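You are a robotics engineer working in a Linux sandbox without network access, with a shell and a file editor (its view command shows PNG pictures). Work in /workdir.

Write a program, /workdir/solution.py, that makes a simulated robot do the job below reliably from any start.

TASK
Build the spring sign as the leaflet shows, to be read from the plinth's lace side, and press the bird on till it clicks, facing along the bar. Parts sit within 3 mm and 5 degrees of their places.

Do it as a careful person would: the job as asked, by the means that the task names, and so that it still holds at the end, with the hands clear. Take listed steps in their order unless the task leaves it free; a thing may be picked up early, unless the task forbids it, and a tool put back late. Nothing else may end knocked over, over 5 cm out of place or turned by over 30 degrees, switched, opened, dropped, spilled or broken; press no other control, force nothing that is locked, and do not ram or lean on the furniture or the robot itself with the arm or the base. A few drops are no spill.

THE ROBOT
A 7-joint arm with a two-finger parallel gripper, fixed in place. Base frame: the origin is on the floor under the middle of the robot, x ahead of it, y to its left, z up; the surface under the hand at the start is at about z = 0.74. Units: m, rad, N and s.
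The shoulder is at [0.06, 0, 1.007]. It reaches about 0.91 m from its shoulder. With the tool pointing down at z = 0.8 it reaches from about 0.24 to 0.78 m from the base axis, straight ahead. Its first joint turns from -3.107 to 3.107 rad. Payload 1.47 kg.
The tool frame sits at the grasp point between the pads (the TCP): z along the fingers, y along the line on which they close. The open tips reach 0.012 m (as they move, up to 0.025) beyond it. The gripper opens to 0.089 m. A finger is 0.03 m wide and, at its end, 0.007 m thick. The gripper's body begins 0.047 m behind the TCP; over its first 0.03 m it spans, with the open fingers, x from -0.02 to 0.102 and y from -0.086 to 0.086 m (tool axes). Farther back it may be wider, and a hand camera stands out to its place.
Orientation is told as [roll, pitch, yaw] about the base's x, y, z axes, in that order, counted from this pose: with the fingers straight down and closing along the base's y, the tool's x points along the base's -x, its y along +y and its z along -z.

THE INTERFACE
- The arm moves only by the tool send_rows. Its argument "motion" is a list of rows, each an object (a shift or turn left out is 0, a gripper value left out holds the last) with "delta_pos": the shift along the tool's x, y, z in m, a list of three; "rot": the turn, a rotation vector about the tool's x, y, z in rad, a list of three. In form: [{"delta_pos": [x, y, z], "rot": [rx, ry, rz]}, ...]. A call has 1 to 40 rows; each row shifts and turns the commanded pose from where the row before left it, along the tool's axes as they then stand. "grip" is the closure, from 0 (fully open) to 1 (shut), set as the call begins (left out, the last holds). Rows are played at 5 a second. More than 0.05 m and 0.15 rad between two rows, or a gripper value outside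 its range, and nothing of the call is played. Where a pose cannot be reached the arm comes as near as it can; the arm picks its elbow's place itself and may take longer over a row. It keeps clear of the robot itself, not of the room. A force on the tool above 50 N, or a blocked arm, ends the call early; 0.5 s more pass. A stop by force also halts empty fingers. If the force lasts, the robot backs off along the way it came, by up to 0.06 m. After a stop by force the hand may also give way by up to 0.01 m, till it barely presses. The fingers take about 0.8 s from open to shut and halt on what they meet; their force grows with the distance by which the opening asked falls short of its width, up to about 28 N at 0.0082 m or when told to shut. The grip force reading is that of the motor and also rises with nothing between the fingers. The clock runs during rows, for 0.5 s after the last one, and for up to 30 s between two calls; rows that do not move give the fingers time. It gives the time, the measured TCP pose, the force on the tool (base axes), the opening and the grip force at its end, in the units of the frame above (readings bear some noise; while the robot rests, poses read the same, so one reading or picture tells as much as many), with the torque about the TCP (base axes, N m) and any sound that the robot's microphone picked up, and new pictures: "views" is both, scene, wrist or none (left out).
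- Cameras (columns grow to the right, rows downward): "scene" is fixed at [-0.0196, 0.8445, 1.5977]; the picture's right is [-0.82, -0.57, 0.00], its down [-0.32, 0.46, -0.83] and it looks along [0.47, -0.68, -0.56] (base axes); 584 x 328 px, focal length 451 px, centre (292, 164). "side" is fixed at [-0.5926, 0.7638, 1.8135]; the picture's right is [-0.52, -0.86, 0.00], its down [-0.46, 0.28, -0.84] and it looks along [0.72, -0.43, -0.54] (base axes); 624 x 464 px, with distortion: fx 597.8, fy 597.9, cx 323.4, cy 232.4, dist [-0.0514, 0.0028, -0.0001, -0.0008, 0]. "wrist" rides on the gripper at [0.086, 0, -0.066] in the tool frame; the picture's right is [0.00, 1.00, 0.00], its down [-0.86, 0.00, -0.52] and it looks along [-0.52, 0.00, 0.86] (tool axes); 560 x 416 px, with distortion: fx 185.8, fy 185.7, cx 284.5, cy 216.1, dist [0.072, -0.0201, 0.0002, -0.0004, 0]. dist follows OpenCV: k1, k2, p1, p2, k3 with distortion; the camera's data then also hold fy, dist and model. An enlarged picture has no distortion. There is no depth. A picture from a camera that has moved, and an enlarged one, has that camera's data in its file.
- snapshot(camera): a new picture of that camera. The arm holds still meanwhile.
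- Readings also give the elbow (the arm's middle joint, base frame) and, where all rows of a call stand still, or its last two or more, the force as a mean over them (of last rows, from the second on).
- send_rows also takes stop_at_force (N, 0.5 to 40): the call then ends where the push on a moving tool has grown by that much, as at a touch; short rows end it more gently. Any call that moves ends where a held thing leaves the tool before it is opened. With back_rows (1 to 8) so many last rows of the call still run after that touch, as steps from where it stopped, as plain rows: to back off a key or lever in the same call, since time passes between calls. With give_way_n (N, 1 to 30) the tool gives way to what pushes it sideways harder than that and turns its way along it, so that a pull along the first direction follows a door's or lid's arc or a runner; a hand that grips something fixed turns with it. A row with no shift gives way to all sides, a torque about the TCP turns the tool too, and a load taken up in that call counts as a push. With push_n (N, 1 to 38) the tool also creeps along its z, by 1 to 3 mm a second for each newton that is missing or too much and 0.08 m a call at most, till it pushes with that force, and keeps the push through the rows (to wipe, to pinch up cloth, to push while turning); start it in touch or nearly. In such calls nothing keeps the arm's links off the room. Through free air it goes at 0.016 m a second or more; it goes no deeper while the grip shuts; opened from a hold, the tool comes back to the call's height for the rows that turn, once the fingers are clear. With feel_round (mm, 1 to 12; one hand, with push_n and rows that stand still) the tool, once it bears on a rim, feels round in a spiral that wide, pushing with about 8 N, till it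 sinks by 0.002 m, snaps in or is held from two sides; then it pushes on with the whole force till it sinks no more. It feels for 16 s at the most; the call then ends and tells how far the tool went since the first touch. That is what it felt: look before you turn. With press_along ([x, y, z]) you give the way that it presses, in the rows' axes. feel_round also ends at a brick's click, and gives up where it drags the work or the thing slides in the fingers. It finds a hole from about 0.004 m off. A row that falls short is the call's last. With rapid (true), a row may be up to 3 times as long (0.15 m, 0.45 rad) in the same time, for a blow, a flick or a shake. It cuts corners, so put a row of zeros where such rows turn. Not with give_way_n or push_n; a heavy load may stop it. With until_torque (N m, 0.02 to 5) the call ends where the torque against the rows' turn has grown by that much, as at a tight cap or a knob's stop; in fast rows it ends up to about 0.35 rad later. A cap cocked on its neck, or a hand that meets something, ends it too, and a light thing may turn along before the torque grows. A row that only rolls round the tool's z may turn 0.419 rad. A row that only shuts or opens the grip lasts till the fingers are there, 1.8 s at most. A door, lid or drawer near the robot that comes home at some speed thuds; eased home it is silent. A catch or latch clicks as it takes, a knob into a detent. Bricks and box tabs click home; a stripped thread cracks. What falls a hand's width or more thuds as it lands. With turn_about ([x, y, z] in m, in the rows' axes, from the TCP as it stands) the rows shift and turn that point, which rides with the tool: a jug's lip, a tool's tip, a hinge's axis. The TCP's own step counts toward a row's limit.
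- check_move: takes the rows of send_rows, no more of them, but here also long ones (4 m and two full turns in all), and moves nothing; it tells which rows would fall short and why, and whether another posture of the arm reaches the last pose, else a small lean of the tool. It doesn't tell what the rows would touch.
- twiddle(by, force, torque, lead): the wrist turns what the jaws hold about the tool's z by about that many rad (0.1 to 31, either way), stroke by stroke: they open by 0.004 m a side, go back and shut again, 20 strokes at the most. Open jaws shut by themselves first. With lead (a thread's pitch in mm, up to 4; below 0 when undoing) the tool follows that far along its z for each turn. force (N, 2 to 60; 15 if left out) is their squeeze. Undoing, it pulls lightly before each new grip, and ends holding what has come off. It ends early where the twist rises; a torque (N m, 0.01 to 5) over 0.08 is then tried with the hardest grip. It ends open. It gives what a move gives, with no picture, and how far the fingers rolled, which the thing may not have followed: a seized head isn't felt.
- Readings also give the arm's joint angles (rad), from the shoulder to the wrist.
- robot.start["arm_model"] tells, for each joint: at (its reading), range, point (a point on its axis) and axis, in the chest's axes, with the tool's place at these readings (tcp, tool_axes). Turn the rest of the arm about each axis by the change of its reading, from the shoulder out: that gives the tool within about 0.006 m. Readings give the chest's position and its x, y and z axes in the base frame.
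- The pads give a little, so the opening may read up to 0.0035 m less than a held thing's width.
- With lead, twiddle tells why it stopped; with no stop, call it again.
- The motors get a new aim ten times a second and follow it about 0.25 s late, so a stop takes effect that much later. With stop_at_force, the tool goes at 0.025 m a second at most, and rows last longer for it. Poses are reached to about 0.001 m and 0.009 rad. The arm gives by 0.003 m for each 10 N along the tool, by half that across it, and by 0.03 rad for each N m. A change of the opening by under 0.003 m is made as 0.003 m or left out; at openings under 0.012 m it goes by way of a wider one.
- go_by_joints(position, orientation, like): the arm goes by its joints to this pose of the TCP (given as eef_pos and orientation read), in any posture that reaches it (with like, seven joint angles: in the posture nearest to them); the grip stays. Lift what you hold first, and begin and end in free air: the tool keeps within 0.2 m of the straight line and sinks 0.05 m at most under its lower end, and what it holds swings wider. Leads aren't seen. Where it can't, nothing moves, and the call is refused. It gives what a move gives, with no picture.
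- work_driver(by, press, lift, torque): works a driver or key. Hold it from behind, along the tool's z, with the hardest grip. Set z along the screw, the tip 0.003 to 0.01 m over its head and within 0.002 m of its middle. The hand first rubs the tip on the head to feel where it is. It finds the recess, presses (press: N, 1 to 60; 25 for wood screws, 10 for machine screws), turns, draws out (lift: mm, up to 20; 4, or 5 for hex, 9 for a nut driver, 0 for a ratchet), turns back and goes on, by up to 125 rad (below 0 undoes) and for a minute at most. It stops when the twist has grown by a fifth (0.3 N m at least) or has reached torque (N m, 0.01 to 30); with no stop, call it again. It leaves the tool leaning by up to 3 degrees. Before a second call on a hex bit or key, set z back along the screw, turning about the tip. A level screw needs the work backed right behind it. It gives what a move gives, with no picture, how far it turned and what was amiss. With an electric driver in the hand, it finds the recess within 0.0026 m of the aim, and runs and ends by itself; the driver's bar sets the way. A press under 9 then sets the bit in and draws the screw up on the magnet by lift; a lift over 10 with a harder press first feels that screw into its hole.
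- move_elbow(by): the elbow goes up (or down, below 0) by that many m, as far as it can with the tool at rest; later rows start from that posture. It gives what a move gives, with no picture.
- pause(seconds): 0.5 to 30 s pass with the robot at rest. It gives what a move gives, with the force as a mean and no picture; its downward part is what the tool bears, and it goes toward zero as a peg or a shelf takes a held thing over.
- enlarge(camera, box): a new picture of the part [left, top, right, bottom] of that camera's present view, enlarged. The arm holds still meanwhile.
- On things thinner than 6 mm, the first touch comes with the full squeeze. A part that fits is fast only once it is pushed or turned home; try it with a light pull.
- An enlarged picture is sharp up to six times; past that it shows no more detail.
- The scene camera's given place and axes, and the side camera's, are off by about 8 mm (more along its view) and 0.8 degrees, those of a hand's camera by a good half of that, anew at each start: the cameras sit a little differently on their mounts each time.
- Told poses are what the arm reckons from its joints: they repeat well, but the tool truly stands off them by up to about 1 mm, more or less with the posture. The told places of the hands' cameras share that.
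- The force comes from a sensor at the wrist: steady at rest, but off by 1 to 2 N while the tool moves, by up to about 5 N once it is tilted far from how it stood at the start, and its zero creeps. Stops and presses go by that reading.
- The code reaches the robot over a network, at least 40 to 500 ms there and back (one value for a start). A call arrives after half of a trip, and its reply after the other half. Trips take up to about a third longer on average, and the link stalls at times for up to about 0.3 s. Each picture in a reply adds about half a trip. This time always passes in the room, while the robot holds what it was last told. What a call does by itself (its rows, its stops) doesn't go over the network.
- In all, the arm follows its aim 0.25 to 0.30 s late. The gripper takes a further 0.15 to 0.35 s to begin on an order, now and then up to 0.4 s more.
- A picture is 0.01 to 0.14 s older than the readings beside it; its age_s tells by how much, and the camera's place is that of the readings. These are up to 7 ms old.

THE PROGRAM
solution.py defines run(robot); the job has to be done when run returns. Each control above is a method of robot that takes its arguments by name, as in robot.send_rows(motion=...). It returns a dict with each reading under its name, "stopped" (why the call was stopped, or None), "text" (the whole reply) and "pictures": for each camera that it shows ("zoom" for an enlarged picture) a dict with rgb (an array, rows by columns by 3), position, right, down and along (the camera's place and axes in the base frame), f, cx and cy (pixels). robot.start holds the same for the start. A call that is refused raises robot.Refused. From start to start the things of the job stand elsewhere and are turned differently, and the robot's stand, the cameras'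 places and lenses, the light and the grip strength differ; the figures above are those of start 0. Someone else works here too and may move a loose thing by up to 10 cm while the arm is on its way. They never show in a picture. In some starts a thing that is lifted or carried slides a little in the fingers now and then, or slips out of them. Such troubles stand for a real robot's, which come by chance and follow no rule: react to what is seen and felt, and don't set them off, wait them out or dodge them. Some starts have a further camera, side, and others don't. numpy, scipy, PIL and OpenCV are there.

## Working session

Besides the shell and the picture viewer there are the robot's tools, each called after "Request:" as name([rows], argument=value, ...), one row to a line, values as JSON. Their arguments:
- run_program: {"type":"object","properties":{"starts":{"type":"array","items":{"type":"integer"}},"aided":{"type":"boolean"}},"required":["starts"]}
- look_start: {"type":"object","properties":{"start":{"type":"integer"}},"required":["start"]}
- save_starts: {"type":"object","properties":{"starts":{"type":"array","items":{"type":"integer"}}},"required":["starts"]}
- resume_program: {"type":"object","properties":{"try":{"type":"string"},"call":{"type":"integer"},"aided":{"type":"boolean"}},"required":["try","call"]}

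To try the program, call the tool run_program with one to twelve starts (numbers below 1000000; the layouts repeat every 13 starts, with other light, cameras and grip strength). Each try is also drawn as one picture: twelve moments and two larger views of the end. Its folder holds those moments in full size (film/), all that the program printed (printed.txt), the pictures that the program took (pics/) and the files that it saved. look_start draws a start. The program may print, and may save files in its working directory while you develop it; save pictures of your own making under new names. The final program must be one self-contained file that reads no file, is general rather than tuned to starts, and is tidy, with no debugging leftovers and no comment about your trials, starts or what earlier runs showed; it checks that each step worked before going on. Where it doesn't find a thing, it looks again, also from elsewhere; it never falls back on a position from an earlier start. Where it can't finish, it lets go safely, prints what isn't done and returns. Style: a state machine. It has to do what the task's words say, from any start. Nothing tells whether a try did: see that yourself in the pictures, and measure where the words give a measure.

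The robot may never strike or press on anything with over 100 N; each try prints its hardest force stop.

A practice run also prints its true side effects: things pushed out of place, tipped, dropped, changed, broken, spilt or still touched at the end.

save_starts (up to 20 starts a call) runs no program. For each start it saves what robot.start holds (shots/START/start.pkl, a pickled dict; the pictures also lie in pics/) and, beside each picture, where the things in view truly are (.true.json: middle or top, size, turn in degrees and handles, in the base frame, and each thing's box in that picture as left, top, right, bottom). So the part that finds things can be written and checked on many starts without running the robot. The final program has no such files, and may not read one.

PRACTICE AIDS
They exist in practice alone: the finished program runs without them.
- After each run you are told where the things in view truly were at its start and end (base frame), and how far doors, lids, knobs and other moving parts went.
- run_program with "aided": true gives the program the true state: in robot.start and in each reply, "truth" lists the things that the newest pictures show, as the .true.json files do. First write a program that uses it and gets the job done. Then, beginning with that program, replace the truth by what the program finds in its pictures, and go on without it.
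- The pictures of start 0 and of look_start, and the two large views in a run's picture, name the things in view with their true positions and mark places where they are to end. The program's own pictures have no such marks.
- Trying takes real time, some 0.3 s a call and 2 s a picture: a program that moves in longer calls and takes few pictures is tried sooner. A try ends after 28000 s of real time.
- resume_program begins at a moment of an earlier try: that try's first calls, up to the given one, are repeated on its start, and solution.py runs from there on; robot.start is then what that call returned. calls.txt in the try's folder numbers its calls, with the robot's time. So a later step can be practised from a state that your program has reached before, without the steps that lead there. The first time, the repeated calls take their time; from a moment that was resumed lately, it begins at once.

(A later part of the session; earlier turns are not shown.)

```bash
cd /workdir && ls && cat build.sh && wc -l dev/[a-k]_*.py dev/z_note.py && cat dev/a_geom.py dev/b_solid.py dev/c_cat.py
```

```text
build.sh
dev
lay.py
mont.py
pics
runs
shots
solution.py
start0
v
#!/bin/bash
# dev build: modules + notes (+ extra file)
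cd /workdir && cat dev/[a-k]_*.py dev/z_note.py $1 > solution.py && python3 -c "import ast;ast.parse(open('solution.py').read())"
   95 dev/a_geom.py
  146 dev/b_solid.py
   81 dev/c_cat.py
  216 dev/d_view.py
  211 dev/e_find.py
  153 dev/f_arm.py
  333 dev/g_plan.py
  311 dev/h_machine.py
   39 dev/z_note.py
 1585 total
"""Builds the spring sign: letters, posts, bar and bird, guided by the wrist camera.

Every thing is known by its shape.  The camera's mount is measured on the plinth,
each part is found afresh just before it is taken, and it is measured again in the
fingers over its place.  Parts that lie, or stand too far off, are first set down
nearer and upright.  SignBuilder, at the end of the file, is the state machine.
"""
from contextlib import suppress
from enum import Enum
from functools import cached_property, lru_cache
from itertools import product

import cv2
import numpy as np
from scipy.spatial.transform import Rotation

MM = 0.001
DEG = np.pi / 180
UP = np.array([0.0, 0.0, 1.0])


# ---------------------------------------------------------------- geometry

def unit(v):
    v = np.asarray(v, float)
    return v / (np.linalg.norm(v, axis=-1, keepdims=True) + 1e-12)


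def rot(v):
    return cv2.Rodrigues(np.array(v, float))[0]


def rotvec(R):
    return Rotation.from_matrix(R).as_rotvec()


def wrap(a):
    return (a + np.pi) % (2 * np.pi) - np.pi


def frame(p=(0, 0, 0), R=None):
    T = np.eye(4)
    T[:3, 3] = p
    if R is not None:
        T[:3, :3] = R
    return T


def flat_frame(x, y, z, yaw):
    return frame((x, y, z), rot((0, 0, yaw)))


def turned(x=0.0, y=0.0, z=0.0):
    return frame(R=rot((x, y, z)))


def nudge(six):
    """The frame of a small shift and turn."""
    return frame(six[:3], rot(six[3:6]))


def inv(T):
    return frame(-T[:3, :3].T @ T[:3, 3], T[:3, :3].T)


def apply(T, X):
    return np.asarray(X) @ T[:3, :3].T + T[:3, 3]


def shifted(T, d):
    return frame(T[:3, 3] + d, T[:3, :3])


def raised(T, height):
    return shifted(T, height * UP)


def yaw_of(T):
    return np.arctan2(T[1, 0], T[0, 0])


def lean_of(T):
    return np.arccos(np.clip(T[2, 2], -1, 1))


def apart(A, B):
    """Distance and angle between two frames."""
    return np.linalg.norm(A[:3, 3] - B[:3, 3]), np.linalg.norm(rotvec(A[:3, :3].T @ B[:3, :3]))


def blend(A, B, s):
    w = rotvec(A[:3, :3].T @ B[:3, :3])
    return frame(A[:3, 3] + s * (B[:3, 3] - A[:3, 3]), A[:3, :3] @ rot(s * w))


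# ---------------------------------------------------------------- shapes

def rectangle(x0, x1, y0, y1):
    return np.array([[x0, y0], [x1, y0], [x1, y1], [x0, y1]], float)


def arc(x, y, rx, ry, first, last, n=40):
    a = np.linspace(first, last, n) * DEG
    return np.c_[x + rx * np.cos(a), y + ry * np.sin(a)]


def circle(x, y, radius, n=24):
    return arc(x, y, radius, radius, 0, 360, n + 1)[:-1]


def stroke(x, y, rx, ry, first, last):
    """A letter's curved stroke, 12 mm wide."""
    return np.vstack([arc(x, y, rx + 6, ry + 6, first, last), arc(x, y, rx - 6, ry - 6, last, first)])


def mirrored(half):
    return np.vstack([half, np.multiply(half, (-1, 1))[::-1]])


def merged(polygons, floor):
    """Outline and holes of several polygons together (mm), cut off below the floor."""
    scale, offset = 20, np.array([50, 0])
    sheet = np.zeros((100 * scale, 100 * scale), np.uint8)
    for polygon in polygons:
        cv2.fillPoly(sheet, [np.int32(np.round((polygon + offset) * scale))], 1)
    sheet[:floor * scale] = 0
    loops = sorted(cv2.findContours(sheet, cv2.RETR_LIST, cv2.CHAIN_APPROX_NONE)[0], key=len, reverse=True)
    return [cv2.approxPolyDP(loop, 3, True)[:, 0] / scale - offset for loop in loops if len(loop) > 5 * scale]


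def in_loops(P, A, B):
    """Which 2-D points lie inside the outline made of the segments A to B."""
    y = P[:, 1:2]
    x = A[:, 0] + (y - A[:, 1]) * (B[:, 0] - A[:, 0]) / (B[:, 1] - A[:, 1] + 1e-15)
    return (((A[:, 1] > y) != (B[:, 1] > y)) & (P[:, :1] < x)).sum(1) % 2 == 1


class Prism:
    """An outline with holes (mm), drawn out from lo to hi along the z of its axes."""

    def __init__(self, loops, lo, hi, colour=None, axes=np.eye(4), edges=("top", "side", "bottom")):
        self.colour, self.axes, self.edges = colour, axes, edges
        self.lo, self.hi = lo * MM, hi * MM
        self.loops = []
        for i, loop in enumerate(loops):
            loop = np.reshape(loop, (-1, 2)) * MM
            area = cv2.contourArea(loop.astype(np.float32), True)
            self.loops.append(loop if (area > 0) == (i == 0) else loop[::-1])
        self.A = np.vstack(self.loops)
        self.B = np.vstack([np.roll(loop, -1, 0) for loop in self.loops])
        self.splits = np.cumsum([len(loop) for loop in self.loops])[:-1]
        normals = unit((self.B - self.A)[:, ::-1] * (1, -1))
        before = np.vstack([np.roll(n, 1, 0) for n in np.split(normals, self.splits)])
        self.normals, self.normals_before = normals @ axes[:3, :2].T, before @ axes[:3, :2].T
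        self.walls = np.stack([self.lifted(self.A, self.lo), self.lifted(self.B, self.lo),
                               self.lifted(self.B, self.hi), self.lifted(self.A, self.hi)], 1)
        low, high = np.r_[self.A.min(0), self.lo], np.r_[self.A.max(0), self.hi]
        self.box, self.half = axes @ frame((low + high) / 2), (high - low) / 2

    def lifted(self, P, z):
        return apply(self.axes, np.c_[P, np.full(len(P), z)])

    def edge_list(self):
        """Rows of (start, end, normal on one side, normal on the other) for each edge."""
        a, b, c, d = self.walls.transpose(1, 0, 2)
        cap = np.tile(self.axes[:3, 2], (len(a), 1))
        kinds = {"top": (d, c, self.normals, cap), "bottom": (a, b, self.normals, -cap),
                 "side": (a, d, self.normals, self.normals_before)}
        return [row for kind in self.edges for row in np.stack(kinds[kind], 1)]

    def hides(self, X, eye):
        """Which of the points the prism hides from the eye."""
        back = inv(self.axes)
        P, eye = apply(back, X), apply(back, eye)
        D = eye - P + 1e-12
        E = self.B - self.A
        wx, wy = self.A[:, 0] - P[:, :1], self.A[:, 1] - P[:, 1:2]
        det = D[:, :1] * E[:, 1] - D[:, 1:2] * E[:, 0] + 1e-18
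        t = (wx * E[:, 1] - wy * E[:, 0]) / det
        s = (wx * D[:, 1:2] - wy * D[:, :1]) / det
        z = P[:, 2:] + t * D[:, 2:]
        hit = ((t > 0) & (t < 1) & (s >= 0) & (s <= 1) & (z > self.lo) & (z < self.hi)).any(1)
        t = (np.where(D[:, 2] > 0, self.hi, self.lo) - P[:, 2]) / D[:, 2]
        return hit | ((t > 0) & (t < 1) & in_loops(P[:, :2] + t[:, None] * D[:, :2], self.A, self.B))


def block(x0, x1, y0, y1, z0, z1, colour=None, **more):
    return Prism([rectangle(x0, x1, y0, y1)], z0, z1, colour, **more)


def plate(polygons, floor, thickness, colour):
    """An upright cut-out figure, drawn in the part's x and z."""
    return Prism(merged(polygons, floor), -thickness / 2, thickness / 2, colour, turned(x=90 * DEG))


class Shape:
    """A rigid thing made of prisms."""

    def __init__(self, prisms, spacing=1.5):
        self.prisms, self.spacing = prisms, spacing * MM
        self.corners = np.vstack([p.walls[:, k] for p in prisms for k in (0, 3)])
        self.lo, self.hi = self.corners.min(0), self.corners.max(0)
        self.middle = (self.lo + self.hi) / 2
        self.radius = np.linalg.norm(self.corners - self.middle, axis=1).max()
        self.boxes = np.array([p.box for p in prisms])
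        self.halves = np.array([p.half for p in prisms])

    @cached_property
    def hull(self):
        """The same thing with its holes filled."""
        return Shape([Prism([p.loops[0] / MM], p.lo / MM, p.hi / MM, p.colour, p.axes) for p in self.prisms])

    @cached_property
    def edges(self):
        """Points strung along the edges, with their tangents and the normals on either side."""
        rows = []
        for prism in self.prisms:
            for a, b, n1, n2 in prism.edge_list():
                n = max(1, round(np.linalg.norm(b - a) / self.spacing))
                rows += [(a + (b - a) * (i + 0.5) / n, unit(b - a), n1, n2) for i in range(n)]
        return np.transpose(rows, (1, 0, 2))

    def hides(self, X, eye):
        hit = np.zeros(len(X), bool)
        D = eye - X
        s = np.clip(((self.middle - X) * D).sum(1) / (D * D).sum(1), 0, 1)
        near = np.linalg.norm(X + s[:, None] * D - self.middle, axis=1) < self.radius
        if near.any():
            for prism in self.prisms:
                hit[near] |= prism.hides(X[near], eye)
        return hit

    def edges_seen(self, eye):
        """The edge points that show from the eye, their tangents, and which of them are outline."""
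        X, tangent, n1, n2 = self.edges
        f1, f2 = ((eye - X) * n1).sum(1) > 0, ((eye - X) * n2).sum(1) > 0
        i = np.flatnonzero((f1 != f2) | (f1 & ((n1 * n2).sum(1) < 0.8)))
        i = i[~self.hides(X[i] + 0.15 * MM * (n1[i] + n2[i]), eye)]
        return X[i], tangent[i], f1[i] != f2[i]


# ---------------------------------------------------------------- the kit (mm)
# A part's frame lies at the middle of its foot, x in the reading direction, z up.

SLOT_X = [(i - 2.5) * 48 * MM for i in range(6)]
HOLE_X = [-157 * MM, 157 * MM]
PLINTH_TOP = 32 * MM
SLOT_DEPTH = 16 * MM
HOLE_DEPTH = 16 * MM
POST_LENGTH = 120 * MM
BAR_HEIGHT = 36 * MM
BAR_HOLE_DEPTH = 12 * MM
PEG_HEIGHT = 9 * MM

PLINTH = Shape([Prism([rectangle(-175, 175, -33, 33)]
                      + [rectangle(x / MM - 22.5, x / MM + 22.5, -10.5, 10.5) for x in SLOT_X]
                      + [circle(x / MM, 0, 6.4) for x in HOLE_X], 0, 32, edges=("top",))], 2)
HOLDER = Shape([block(-45, 45, -22, 22, 0, 24, "brown")])
HOLDER_SEATS = [frame((x * MM, 0, 6 * MM)) for x in (-25, 25)]
POST = Shape([Prism([circle(0, 0, 6, 32)], 0, 120, "white")])
BAR = Shape([block(-172, 172, -11, 11, 0, 36, "white"), Prism([circle(0, 0, 3)], 36, 45, "wood")], 2)
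LEAFLET = Shape([block(-210, 210, 0, 4, 0, 320, "white", axes=turned(x=-35 * DEG))], 6)
BIRD = Shape([plate([arc(0, 23, 17, 12, 0, 360), circle(13, 36, 8.5),
                     np.array([(-11.4, 32), (-28, 39.5), (-25, 27.5), (-16.7, 22.5)])], 12, 12, "orange"),
              plate([np.array([(20.5, 33), (27, 36), (20.5, 39)])], 12, 6, "yellow"),
              Prism([circle(0, 0, 11, 32)], 0, 12, "wood")], 1)


def letter(*figures):
    return Shape([plate(polygons, 20, thickness, colour) for colour, thickness, polygons in figures]
                 + [block(-22, 22, -10, 10, 0, 20, "wood")])


STEM = rectangle(-21, -9, 20, 83.5)
BOWL = [STEM, rectangle(-21, 0, 71.5, 83.5), rectangle(-21, 0, 41.5, 53.5), stroke(0, 62.5, 15, 15, -90, 90)]
LETTERS = {
    "S": letter(("pink", 12, [stroke(0, 64, 15, 13.5, 17, 270), stroke(0, 37, 15, 13.5, 90, -163)])),
    "P": letter(("yellow", 12, BOWL)),
    "R": letter(("teal", 12, BOWL + [np.array([(-5, 44), (7.7, 20), (20.8, 20), (8, 44)])])),
    "tulip": letter(("red", 12.8, [mirrored([*arc(0, 69.5, 14, 14, -90, 0), (14, 82.5), (7, 76.5), (0, 85.3)])]),
                    ("green", 12, [mirrored([(6.3, 20), (14, 26.5), (19, 36.5), (20, 50.5), (11, 43.5),
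                                             (4, 34), (4, 56)])])),
    "N": letter(("purple", 12, [STEM, rectangle(9, 21, 20, 83.5),
                                np.array([(-21, 83.5), (-9.3, 83.5), (20.6, 20), (8.8, 20)])])),
    "G": letter(("blue", 12, [stroke(0, 62.5, 15, 15, 14, 180), rectangle(-21, -9, 38.5, 62.5),
                              stroke(0, 38.5, 15, 15, 180, 360), rectangle(9, 21, 38.5, 52.5),
                              rectangle(0.6, 21, 40.5, 52.5)])),
}


# ---------------------------------------------------------------- the hand (tool frame, mm)

FULL_OPENING = 88.7 * MM


def tip_of(opening):
    """How far the finger tips reach beyond the TCP."""
    return np.sqrt((55 * MM) ** 2 - (opening / 2 - 9 * MM) ** 2) - 29.7 * MM


@lru_cache(None)
def hand_of_width(w):
    tip, half = tip_of(w * MM) / MM, w / 2
    finger = [(16, half, half + 7, tip - 41, tip), (9, half, half + 13.5, tip - 41, tip - 8),
              (15, half + 1, half + 18, tip - 62, tip - 40), (6.5, half + 1, half + 33, tip - 70, tip - 48),
              (6.5, half + 1, 50 + 0.41 * w, -95, -38 - 0.22 * w)]
    fingers = [block(-x, x, s * y0, s * y1, z0, z1) for x, y0, y1, z0, z1 in finger for s in (-1, 1)]
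    body = [block(-22, 22, -51, 51, -70, -47), block(-30, 30, -51, 51, -95, -70),
            block(-38, 38, -51, 51, -125, -95), block(-57, -33, -17, 17, -128, -82),
            block(70, 110, -14, 14, -104, -62), block(30, 90, -14, 14, -135, -95),
            block(-46, 46, -52, 52, -290, -122)]
    return Shape(fingers + body), Shape(fingers + body[:1])


def hand_shape(opening):
    return hand_of_width(round(opening / MM))[0]


def hand_in_view(opening):
    return hand_of_width(round(opening / MM))[1]
```

```bash
cd /workdir && cat dev/d_view.py dev/e_find.py
```

```text
# ---------------------------------------------------------------- pictures

# Hue from, hue to (degrees) and least saturation of each colour, after white balance.
COLOURS = {"pink": (315, 352, 0.22), "yellow": (39, 62, 0.52), "teal": (162, 198, 0.35),
           "purple": (248, 295, 0.25), "blue": (210, 238, 0.42), "red": (352, 12, 0.45),
           "green": (80, 150, 0.28), "orange": (8, 33, 0.55), "brown": (16, 31, 0.42)}


class Camera:
    """The wrist camera: where it sits on the tool, its lens and its colour cast."""

    def __init__(self, picture, tool):
        axes = Rotation.from_matrix(np.array([picture[k] for k in ("right", "down", "along")]).T).as_matrix()
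        self.mount = inv(tool) @ frame(picture["position"], axes)
        self.size = np.array(picture["rgb"].shape[1::-1])
        self.K = np.array([[picture["f"], 0, picture["cx"]], [0, picture.get("fy", picture["f"]), picture["cy"]],
                           [0, 0, 1]], float)
        self.dist = np.array(picture.get("dist", np.zeros(5)), float)
        self.gains = np.ones(3, np.float32)

    def pixels(self, tool, X):
        """Where the points show in the plain picture."""
        Y = apply(inv(tool @ self.mount), X)
        Y = np.clip(Y / np.maximum(Y[:, 2:], MM), -1.7, 1.7) * (1, 1, 0) + UP
        return cv2.projectPoints(Y, np.zeros(3), np.zeros(3), self.K, self.dist)[0][:, 0]

    def balance(self, rgb):
        """Take the colour cast from the greyish pixels of a picture."""
        pixels = cv2.blur(rgb, (5, 5)).reshape(-1, 3).astype(np.float32)
        pixels = pixels[(pixels.min(1) > 40) & (pixels.max(1) < 240)]
        tint = pixels / pixels.mean(1, keepdims=True)
        cast = np.ones(3)
        for spread in (0.25, 0.12, 0.06):
            cast = np.median(tint[np.abs(tint - cast).max(1) < spread], 0)
        self.gains = (1 / cast).astype(np.float32)


class View:
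    """An enlarged wrist picture, with the tool's pose and opening at the time."""

    def __init__(self, picture, tool, opening, camera):
        self.raw, self.tool, self.opening, self.camera = picture["rgb"], tool, opening, camera
        self.hand = hand_in_view(opening)
        self.f, self.centre = picture["f"], np.array([picture["cx"], picture["cy"]]) - 0.5
        self.size = np.array(self.raw.shape[1::-1])
        self.masks = {}

    @property
    def pose(self):
        return self.tool @ self.camera.mount

    @cached_property
    def rgb(self):
        return cv2.GaussianBlur(self.raw.astype(np.float32) * self.camera.gains, (0, 0), 0.7)

    @cached_property
    def hsv(self):
        return cv2.cvtColor(self.rgb, cv2.COLOR_RGB2HSV).transpose(2, 0, 1)

    @cached_property
    def clear_of_hand(self):
        return cv2.dilate(self.outline(self.hand.prisms, self.tool), np.ones((3, 3))) == 0

    def mask(self, colour):
        """The pixels of that colour."""
        if colour not in self.masks:
            hue, saturation, value = self.hsv
            if colour == "white":
                ground = np.percentile(value[self.clear_of_hand], 25)
                found = (saturation < 0.18) & (value > min(1.6 * ground, 200))
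            else:
                first, last, least = COLOURS[colour]
                found = ((hue - first) % 360 <= (last - first) % 360) & (saturation > least) & (value > 30)
            self.masks[colour] = found & self.clear_of_hand
        return self.masks[colour]

    def flatten(self, Y):
        return Y[..., :2] / np.maximum(Y[..., 2:], 5 * MM) * self.f + self.centre

    def project(self, X):
        return self.flatten(apply(inv(self.pose), X))

    def on_level(self, U, z):
        """Where the rays through the pixels meet the level z."""
        pose, U = self.pose, np.atleast_2d(U)
        rays = np.c_[(U - self.centre) / self.f, np.ones(len(U))] @ pose[:3, :3].T
        return pose[:3, 3] + rays * (z - pose[2, 3]) / np.minimum(rays[:, 2:], -0.01)

    def pixel_size(self, point):
        return max(apply(inv(self.pose), point)[2], 5 * MM) / self.f

    def within(self, U, margin=0):
        return ((U >= margin) & (U <= self.size - 1 - margin)).all(-1)

    def sample(self, image, U):
        U = np.float32(U).reshape(len(U), -1, 2)
        return cv2.remap(image, U[..., 0], U[..., 1], cv2.INTER_LINEAR, borderMode=cv2.BORDER_REPLICATE)

    def hidden(self, X, others):
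        """Which points the hand or the other things (shape and pose) hide."""
        eye, hit = self.pose[:3, 3], np.zeros(len(X), bool)
        for shape, pose in [(self.hand, self.tool), *others]:
            back = inv(pose)
            hit |= shape.hides(apply(back, X), apply(back, eye))
        return hit

    def covered(self, bodies):
        """The pixels that the things (shape and pose) cover."""
        sheet = np.zeros(self.size[::-1], np.uint8)
        for shape, pose in bodies:
            sheet |= self.outline(shape.hull.prisms, pose)
        return cv2.dilate(sheet, np.ones((3, 3))) > 0

    def outline(self, prisms, pose):
        """The pixels that the prisms cover at that pose."""
        sheet = np.zeros(self.size[::-1], np.uint8)
        T = inv(self.pose) @ pose
        eye = inv(T)[:3, 3]
        for prism in prisms:
            walls = np.int32(self.flatten(apply(T, prism.walls)).clip(-9000, 9000) * 8)
            cap = 3 if (eye - prism.box[:3, 3]) @ prism.axes[:3, 2] > 0 else 0
            cv2.fillPoly(sheet, np.split(walls[:, cap].copy(), prism.splits), 1, shift=3)
            for wall in walls[((eye - prism.walls[:, 0]) * prism.normals).sum(1) > 0]:
                cv2.fillConvexPoly(sheet, wall, 1, shift=3)
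        return sheet


# ---------------------------------------------------------------- fitting a shape to the edges in pictures

ON_TABLE = np.array([10 * MM, 10 * MM, 0.05 * MM, 0.001, 0.001, 0.2])
ANYWHERE = np.array([10 * MM, 10 * MM, 10 * MM, 0.2, 0.2, 0.2])
MOUNT_DOUBT = np.array([8 * MM] * 3 + [0.015] * 3)
POSTURE_DOUBT = np.array([0.2 * MM] * 3 + [0.0006] * 3)


def match_edges(view, shape, pose, reach, others):
    """For the shape's visible edge points, the nearest strong edge of the picture across them."""
    X, tangent, outline = shape.edges_seen(apply(inv(pose), view.pose[:3, 3]))
    U = view.project(apply(pose, X))
    along = view.project(apply(pose, X + 0.1 * MM * tangent)) - U
    pixel = view.pixel_size(apply(pose, shape.middle))
    keep = view.within(U, 4) & (np.linalg.norm(along, axis=1) > 0.01 * MM / pixel)
    keep[keep] = ~view.hidden(apply(pose, X[keep]), others)
    X, U, along, outline = X[keep], U[keep], unit(along[keep]), outline[keep]
    across = along[:, ::-1] * (1, -1)
    if not len(X):
        return X, U, across, outline, np.zeros(0)
    width = max(reach / pixel, 2.0)
    s = np.arange(-np.ceil(width) - 1, np.ceil(width) + 1.1, 0.5)
    line = U[:, None] + s[:, None] * across[:, None]
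    profile = sum(view.sample(view.rgb, line + k * along[:, None]) for k in (-1.5, 0, 1.5)) / 3
    step = np.linalg.norm(profile[:, 2:] - profile[:, :-2], axis=2)
    peaks = step[:, 1:-1] * (step[:, 1:-1] >= step[:, 2:]) * (step[:, 1:-1] > step[:, :-2])
    i, j = np.arange(len(U)), (np.sqrt(peaks) * np.exp(-0.5 * (s[2:-2] / width) ** 2)).argmax(1)
    a, b, c = step[i, j], step[i, j + 1], step[i, j + 2]
    offset = s[j + 2] + 0.25 * np.clip((a - c) / (a - 2 * b + c - 1e-9), -1, 1)
    return X, U + offset[:, None] * across, across, outline, np.clip((peaks[i, j] - 3) / 9, 0, 1)


def fit(shape, pose, views, doubt, reaches=(3, 2, 1, 0.6), others=(), axes=np.eye(3), mount_doubt=None):
    """Move the shape onto the pictures' edges.  Gives its pose, and the share of its edges that were met.

    doubt is how far it may move along and about the axes; reaches (mm) is how far each round searches.
    With mount_doubt the camera's mount is corrected as well.
    """
    camera, mount = views[0].camera, views[0].camera.mount
    pivot = frame(apply(pose, shape.middle), axes)
    local = inv(pivot) @ pose
    spread = np.r_[doubt, np.full(6, 1e-9) if mount_doubt is None else mount_doubt,
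                   np.tile(POSTURE_DOUBT * (1 if len(views) > 1 else 1e-6), len(views))]
    x = np.zeros(len(spread))
    for reach in reaches:
        matches = [match_edges(view, shape, pose, reach * MM, others) for view in views]
        for _ in range(4):
            H, b = np.diag(spread ** -2.0), x / spread ** 2
            met, sought = np.eye(3), np.eye(3)
            for k, (view, (X, U, across, outline, strength)) in enumerate(zip(views, matches)):
                if len(X) < 8:
                    continue
                eye = view.pose @ nudge(x[12 + 6 * k:18 + 6 * k])
                W = apply(pose, X)
                Y = apply(inv(eye), W)
                pixel = Y[:, 2] / view.f
                miss = ((view.flatten(Y) - U) * across).sum(1) * pixel
                g = np.c_[across, -(across * Y[:, :2]).sum(1) / Y[:, 2]]
                gp = g @ eye[:3, :3].T @ axes
                J = np.zeros((len(X), len(x)))
                J[:, :6] = np.c_[gp, np.cross(apply(inv(pivot), W) - x[:3], gp)]
                J[:, 6:12] = J[:, 12 + 6 * k:18 + 6 * k] = -np.c_[g, np.cross(Y, g)]
                scale = np.maximum(reach * MM / 3, 0.5 * pixel)
                weight = strength * np.where(outline, 1, 0.5) / (1 + (miss / scale) ** 2)
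                weight /= (0.1 * MM + 0.3 * pixel) ** 2 * max(1, len(X) / 100)
                H += J.T @ (J * weight[:, None])
                b += J.T @ (miss * weight)
                good = np.minimum(2 * strength, 1) * (np.abs(miss) < np.maximum(0.5 * MM, pixel))
                met += gp.T @ (gp * (good * np.where(outline, 1, 0.3))[:, None])
                sought += gp.T @ (gp * np.where(outline, 1, 0.3)[:, None])
            x -= np.linalg.solve(H, b)
            pose = pivot @ nudge(x[:6]) @ local
            camera.mount = mount if mount_doubt is None else mount @ nudge(x[6:12])
    worst = np.linalg.eigvals(np.linalg.solve(sought, met)).real.min()
    return pose, (worst + (np.trace(met) - 3) / max(np.trace(sought) - 3, 15)) / 2 * (np.trace(sought) > 8)


def fit_from(shape, poses, views, doubt, enough=0.93, **more):
    """The best fit out of several first guesses."""
    best = poses[0], -1.0
    for pose in poses:
        trial = fit(shape, pose, views, doubt, **more)
        if trial[1] > best[1] + 0.01:
            best = trial
        if best[1] > enough:
            break
    return best


# ---------------------------------------------------------------- finding things

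class Thing:
    """Something on the table: its shape, the ways it can rest, and where it was last seen."""

    def __init__(self, name, shape, colours, rests=(np.eye(4),), likenesses=(np.eye(4),), heart=None):
        self.name, self.shape, self.rests = name, shape, rests
        self.likenesses = likenesses    # turns that leave it looking the same
        self.painted = {c: [p for p in shape.prisms if p.colour == c] for c in colours}
        painted = [p.box[:3, 3] for prisms in self.painted.values() for p in prisms]
        self.heart = np.mean(painted or [shape.middle], 0) if heart is None else np.array(heart)
        self.pose = None

    @property
    def body(self):
        return self.shape, self.pose

    def resting(self, rest, yaw, spot, level):
        """Its pose at rest on the level, with its heart over the spot."""
        pose = turned(z=yaw) @ rest
        lowest = apply(pose, self.shape.corners)[:, 2].min()
        return shifted(pose, np.r_[spot[:2] - apply(pose, self.heart)[:2], level - lowest])


class Window(View):
    """A small square out of a view, round a point, with the pixels of some colours marked."""

    SIZE = 110

    def __init__(self, view, point, radius, colours, others):
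        middle = view.project(point)
        stretch = np.sqrt(1 + ((middle - view.centre) ** 2).sum() / view.f ** 2)
        scale = self.SIZE / 2 * view.pixel_size(point) / (radius * stretch)
        corner = self.SIZE / 2 - scale * middle
        cx, cy = corner + scale * view.centre + 0.5
        blank = np.zeros((self.SIZE, self.SIZE, 3), np.uint8)
        super().__init__({"rgb": blank, "f": view.f * scale, "cx": cx, "cy": cy}, view.tool, view.opening, view.camera)

        def cut(mask):
            return cv2.warpAffine(np.float32(mask), np.c_[scale * np.eye(2), corner], (self.SIZE, self.SIZE)) > 0.5

        self.usable = cut(view.clear_of_hand)
        self.masks = {colour: cut(view.mask(colour)) for colour in colours}
        self.untaken = self.usable & ~self.covered(others)
        self.trust = np.where(self.untaken, 1.0, 0.4) * self.usable
        self.ring = np.ones((2 * int(np.clip(7 * MM / self.pixel_size(point), 2, 7)) + 1,) * 2, np.uint8)


def likeness(thing, pose, windows):
    """How well the thing's outline at that pose matches the coloured pixels, from 0 to 1."""
    hit = miss = 0.0
    for window in windows:
        for colour, prisms in thing.painted.items():
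            inside, mask = window.outline(prisms, pose), window.mask(colour)
            around = cv2.dilate(inside, window.ring) > inside
            hit += window.trust[(inside > 0) & mask].sum()
            miss += window.trust[(inside > 0) & ~mask].sum() + np.count_nonzero(around & mask & window.untaken)
    return hit / (hit + miss + 30)


def centred(thing, pose, windows):
    """The pose, shifted so that its outline's centre falls on that of the coloured pixels."""
    prisms, shifts = sum(thing.painted.values(), []), []
    for window in windows:
        inside = window.outline(prisms, pose)
        near = cv2.dilate(inside, window.ring, iterations=3) > 0
        mask = np.any([window.mask(colour) for colour in thing.painted], 0)
        a, b = (cv2.moments(np.uint8(m & window.untaken), True) for m in (inside > 0, mask & near))
        if min(a["m00"], b["m00"]) > 20:
            ends = window.on_level([(m["m10"] / m["m00"], m["m01"] / m["m00"]) for m in (a, b)],
                                   apply(pose, thing.heart)[2])
            shifts.append(ends[1] - ends[0])
    return shifted(pose, np.median(shifts, 0)) if shifts else pose


def climb(thing, pose, windows, steps, moves):
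    """Shift and turn the pose, in ever smaller steps, for as long as its likeness grows."""
    best = likeness(thing, pose, windows)
    for step in steps:
        for _ in range(12):
            before = best
            for move in moves:
                for sign in (1, -1):
                    pivot = frame(apply(pose, thing.heart))
                    trial = pivot @ nudge(sign * step * move) @ inv(pivot) @ pose
                    score = likeness(thing, trial, windows)
                    if score > best:
                        best, pose = score, trial
                        break
            if best == before:
                break
    return best, pose


class Table:
    """The table top: its level, and its outline as the largest grey patch of each view."""

    def __init__(self, views, level):
        self.level, points = level, []
        for view in views:
            grey = (view.hsv[1] < 0.2) & ~view.mask("white") & view.clear_of_hand
            grey = cv2.morphologyEx(np.uint8(grey), cv2.MORPH_OPEN, np.ones((7, 7)))
            patches = cv2.findContours(grey, cv2.RETR_EXTERNAL, cv2.CHAIN_APPROX_SIMPLE)[0]
            points.append(view.on_level(max(patches, key=cv2.contourArea)[:, 0], level)[:, :2])
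        self.outline = cv2.convexHull(np.float32(np.vstack(points) / MM))

    def margin(self, point):
        """How far inside the edge the point lies."""
        return cv2.pointPolygonTest(self.outline, (point[0] / MM, point[1] / MM), True) * MM


def seeds(thing, rest, views, others, table):
    """The likeliest points for the thing's heart, from the blobs of its colours."""
    height = apply(thing.resting(rest, 0, np.zeros(2), table.level), thing.heart)[2]
    least = 0.25 * min(np.prod(np.sort(2 * p.half)[:2]) for p in sum(thing.painted.values(), []))
    masks = [np.uint8(np.any([v.mask(c) for c in thing.painted], 0) & ~v.covered(others)) for v in views]
    points = []
    for view, mask in zip(views, masks):
        _, _, stats, centres = cv2.connectedComponentsWithStats(cv2.morphologyEx(mask, cv2.MORPH_CLOSE, np.ones((3, 3))))
        for area, point in zip(stats[1:, 4], view.on_level(centres[1:], height)):
            sized = least < area * view.pixel_size(point) ** 2 < 8 * thing.shape.radius ** 2
            if sized and table.margin(point) > -20 * MM:
                points.append(point)

    def backing(point):
        total = 0.0
        for view, mask in zip(views, masks):
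            (u, v), r = view.project(point), 0.3 * thing.shape.radius / view.pixel_size(point)
            patch = mask[max(int(v - r), 0):max(int(v + r) + 1, 0), max(int(u - r), 0):max(int(u + r) + 1, 0)]
            total += np.sqrt(patch.sum()) / (2 * r + 1) if view.within(np.array([u, v])) else 0.3
        return total

    chosen = []
    for point in sorted(points, key=backing, reverse=True):
        if all(np.linalg.norm(point - other) > 0.4 * thing.shape.radius for other in chosen):
            chosen.append(point)
    return chosen[:4]


def windows_at(thing, point, views, others):
    return [Window(view, point, 1.25 * thing.shape.radius + 12 * MM, thing.painted, others)
            for view in views if view.within(view.project(point), -0.6 * thing.shape.radius / view.pixel_size(point))]


def search(thing, views, others, table, rests=None):
    """The poses at rest that explain the pictures, as (score, pose), the best first."""
    found = []
    for rest in thing.rests if rests is None else rests:
        spread = np.linalg.norm(apply(rest, thing.shape.corners - thing.heart)[:, :2], axis=1).max()
        count = max(24, int(2 * np.pi * spread / (18 * MM)))
        for seed in seeds(thing, rest, views, others, table):
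            windows = windows_at(thing, seed, views, others)
            poses = [centred(thing, thing.resting(rest, 2 * np.pi * k / count, seed, table.level), windows)
                     for k in range(count)]
            scores = np.array([likeness(thing, pose, windows) for pose in poses])
            peaks = np.flatnonzero((scores >= np.roll(scores, 1)) & (scores >= np.roll(scores, -1)))
            found += [(scores[k], poses[k], spread, windows) for k in peaks
                      if table.margin(apply(poses[k], thing.shape.middle)) > -20 * MM]
    ranked = []
    for _, pose, spread, windows in sorted(found, key=lambda entry: -entry[0])[:6]:
        moves = np.eye(6)[[0, 1, 5]] * [[1], [1], [1 / spread]]
        step = max(0.7 * MM, spread / 80)
        _, pose = climb(thing, pose, windows, step * np.array([4, 2, 1]), moves)
        pose, support = fit(thing.shape, pose, views, ON_TABLE, step / MM * np.array([4, 3, 2, 1.2]), others)
        ranked.append((likeness(thing, pose, windows) * support, pose))
    return sorted(ranked, key=lambda entry: -entry[0])


def same_pose(thing, a, b, distance, angle):
    for turn in thing.likenesses:
        gap = apart(a @ frame(thing.heart), b @ turn @ frame(thing.heart))
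        if gap[0] < distance and gap[1] < angle:
            return True
    return False


def find_plinth(views, level):
    """The plinth's top, by matching its pattern of slots to each view laid flat."""
    cell, origin = 3 * MM, np.array([0.15, -0.7])
    grid = np.stack(np.meshgrid(np.arange(300), np.arange(467)), -1) * cell + origin
    points = np.c_[grid.reshape(-1, 2), np.full(grid.size // 2, level + PLINTH_TOP)]
    pattern = np.full((141, 141), 0.35, np.float32)
    for k, loop in enumerate(PLINTH.prisms[0].loops):
        cv2.fillPoly(pattern, [np.int32((loop / cell + 70) * 8)], float(k == 0), shift=3)
    pattern, best = cv2.GaussianBlur(pattern[56:85, 8:133], (0, 0), 0.8), (0.0, None, None)
    for view in views:
        U = view.project(points).reshape(grid.shape)
        flat = view.sample(np.log(view.rgb.mean(2) + 10), U)
        flat[~view.within(U)] = np.median(flat)
        for yaw in range(-180, 0, 2):
            spin = cv2.getRotationMatrix2D((150, 233), yaw, 1) + [[0, 0, 100], [0, 0, 17]]
            spun = cv2.warpAffine(flat, spin, (500, 500), borderValue=float(np.median(flat[::9, ::9])))
            _, score, _, corner = cv2.minMaxLoc(cv2.matchTemplate(spun, pattern, cv2.TM_CCOEFF_NORMED))
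            if score > best[0]:
                x, y = cv2.invertAffineTransform(spin) @ (corner[0] + 62, corner[1] + 14, 1) * cell + origin
                best = score, flat_frame(x, y, level, yaw * DEG), view
    return best


def lace_share(pose, views):
    """How much of the plinth's face at -y is lace, in the views that face it; None if none does."""
    X = apply(pose, np.array([(x, -33, z) for x in range(-165, 166, 3) for z in range(6, 28, 3)]) * MM)
    shares = []
    for view in views:
        U = view.project(X)
        if unit(apply(inv(pose), view.pose[:3, 3]))[1] < -0.3 and view.within(U).mean() > 0.7:
            hue, saturation, _ = view.sample(view.hsv.transpose(1, 2, 0), U[view.within(U)])[:, 0].T
            shares.append(np.mean((hue > 160) & (hue < 205) & (saturation > 0.15)))
    return max(shares, default=None)
```

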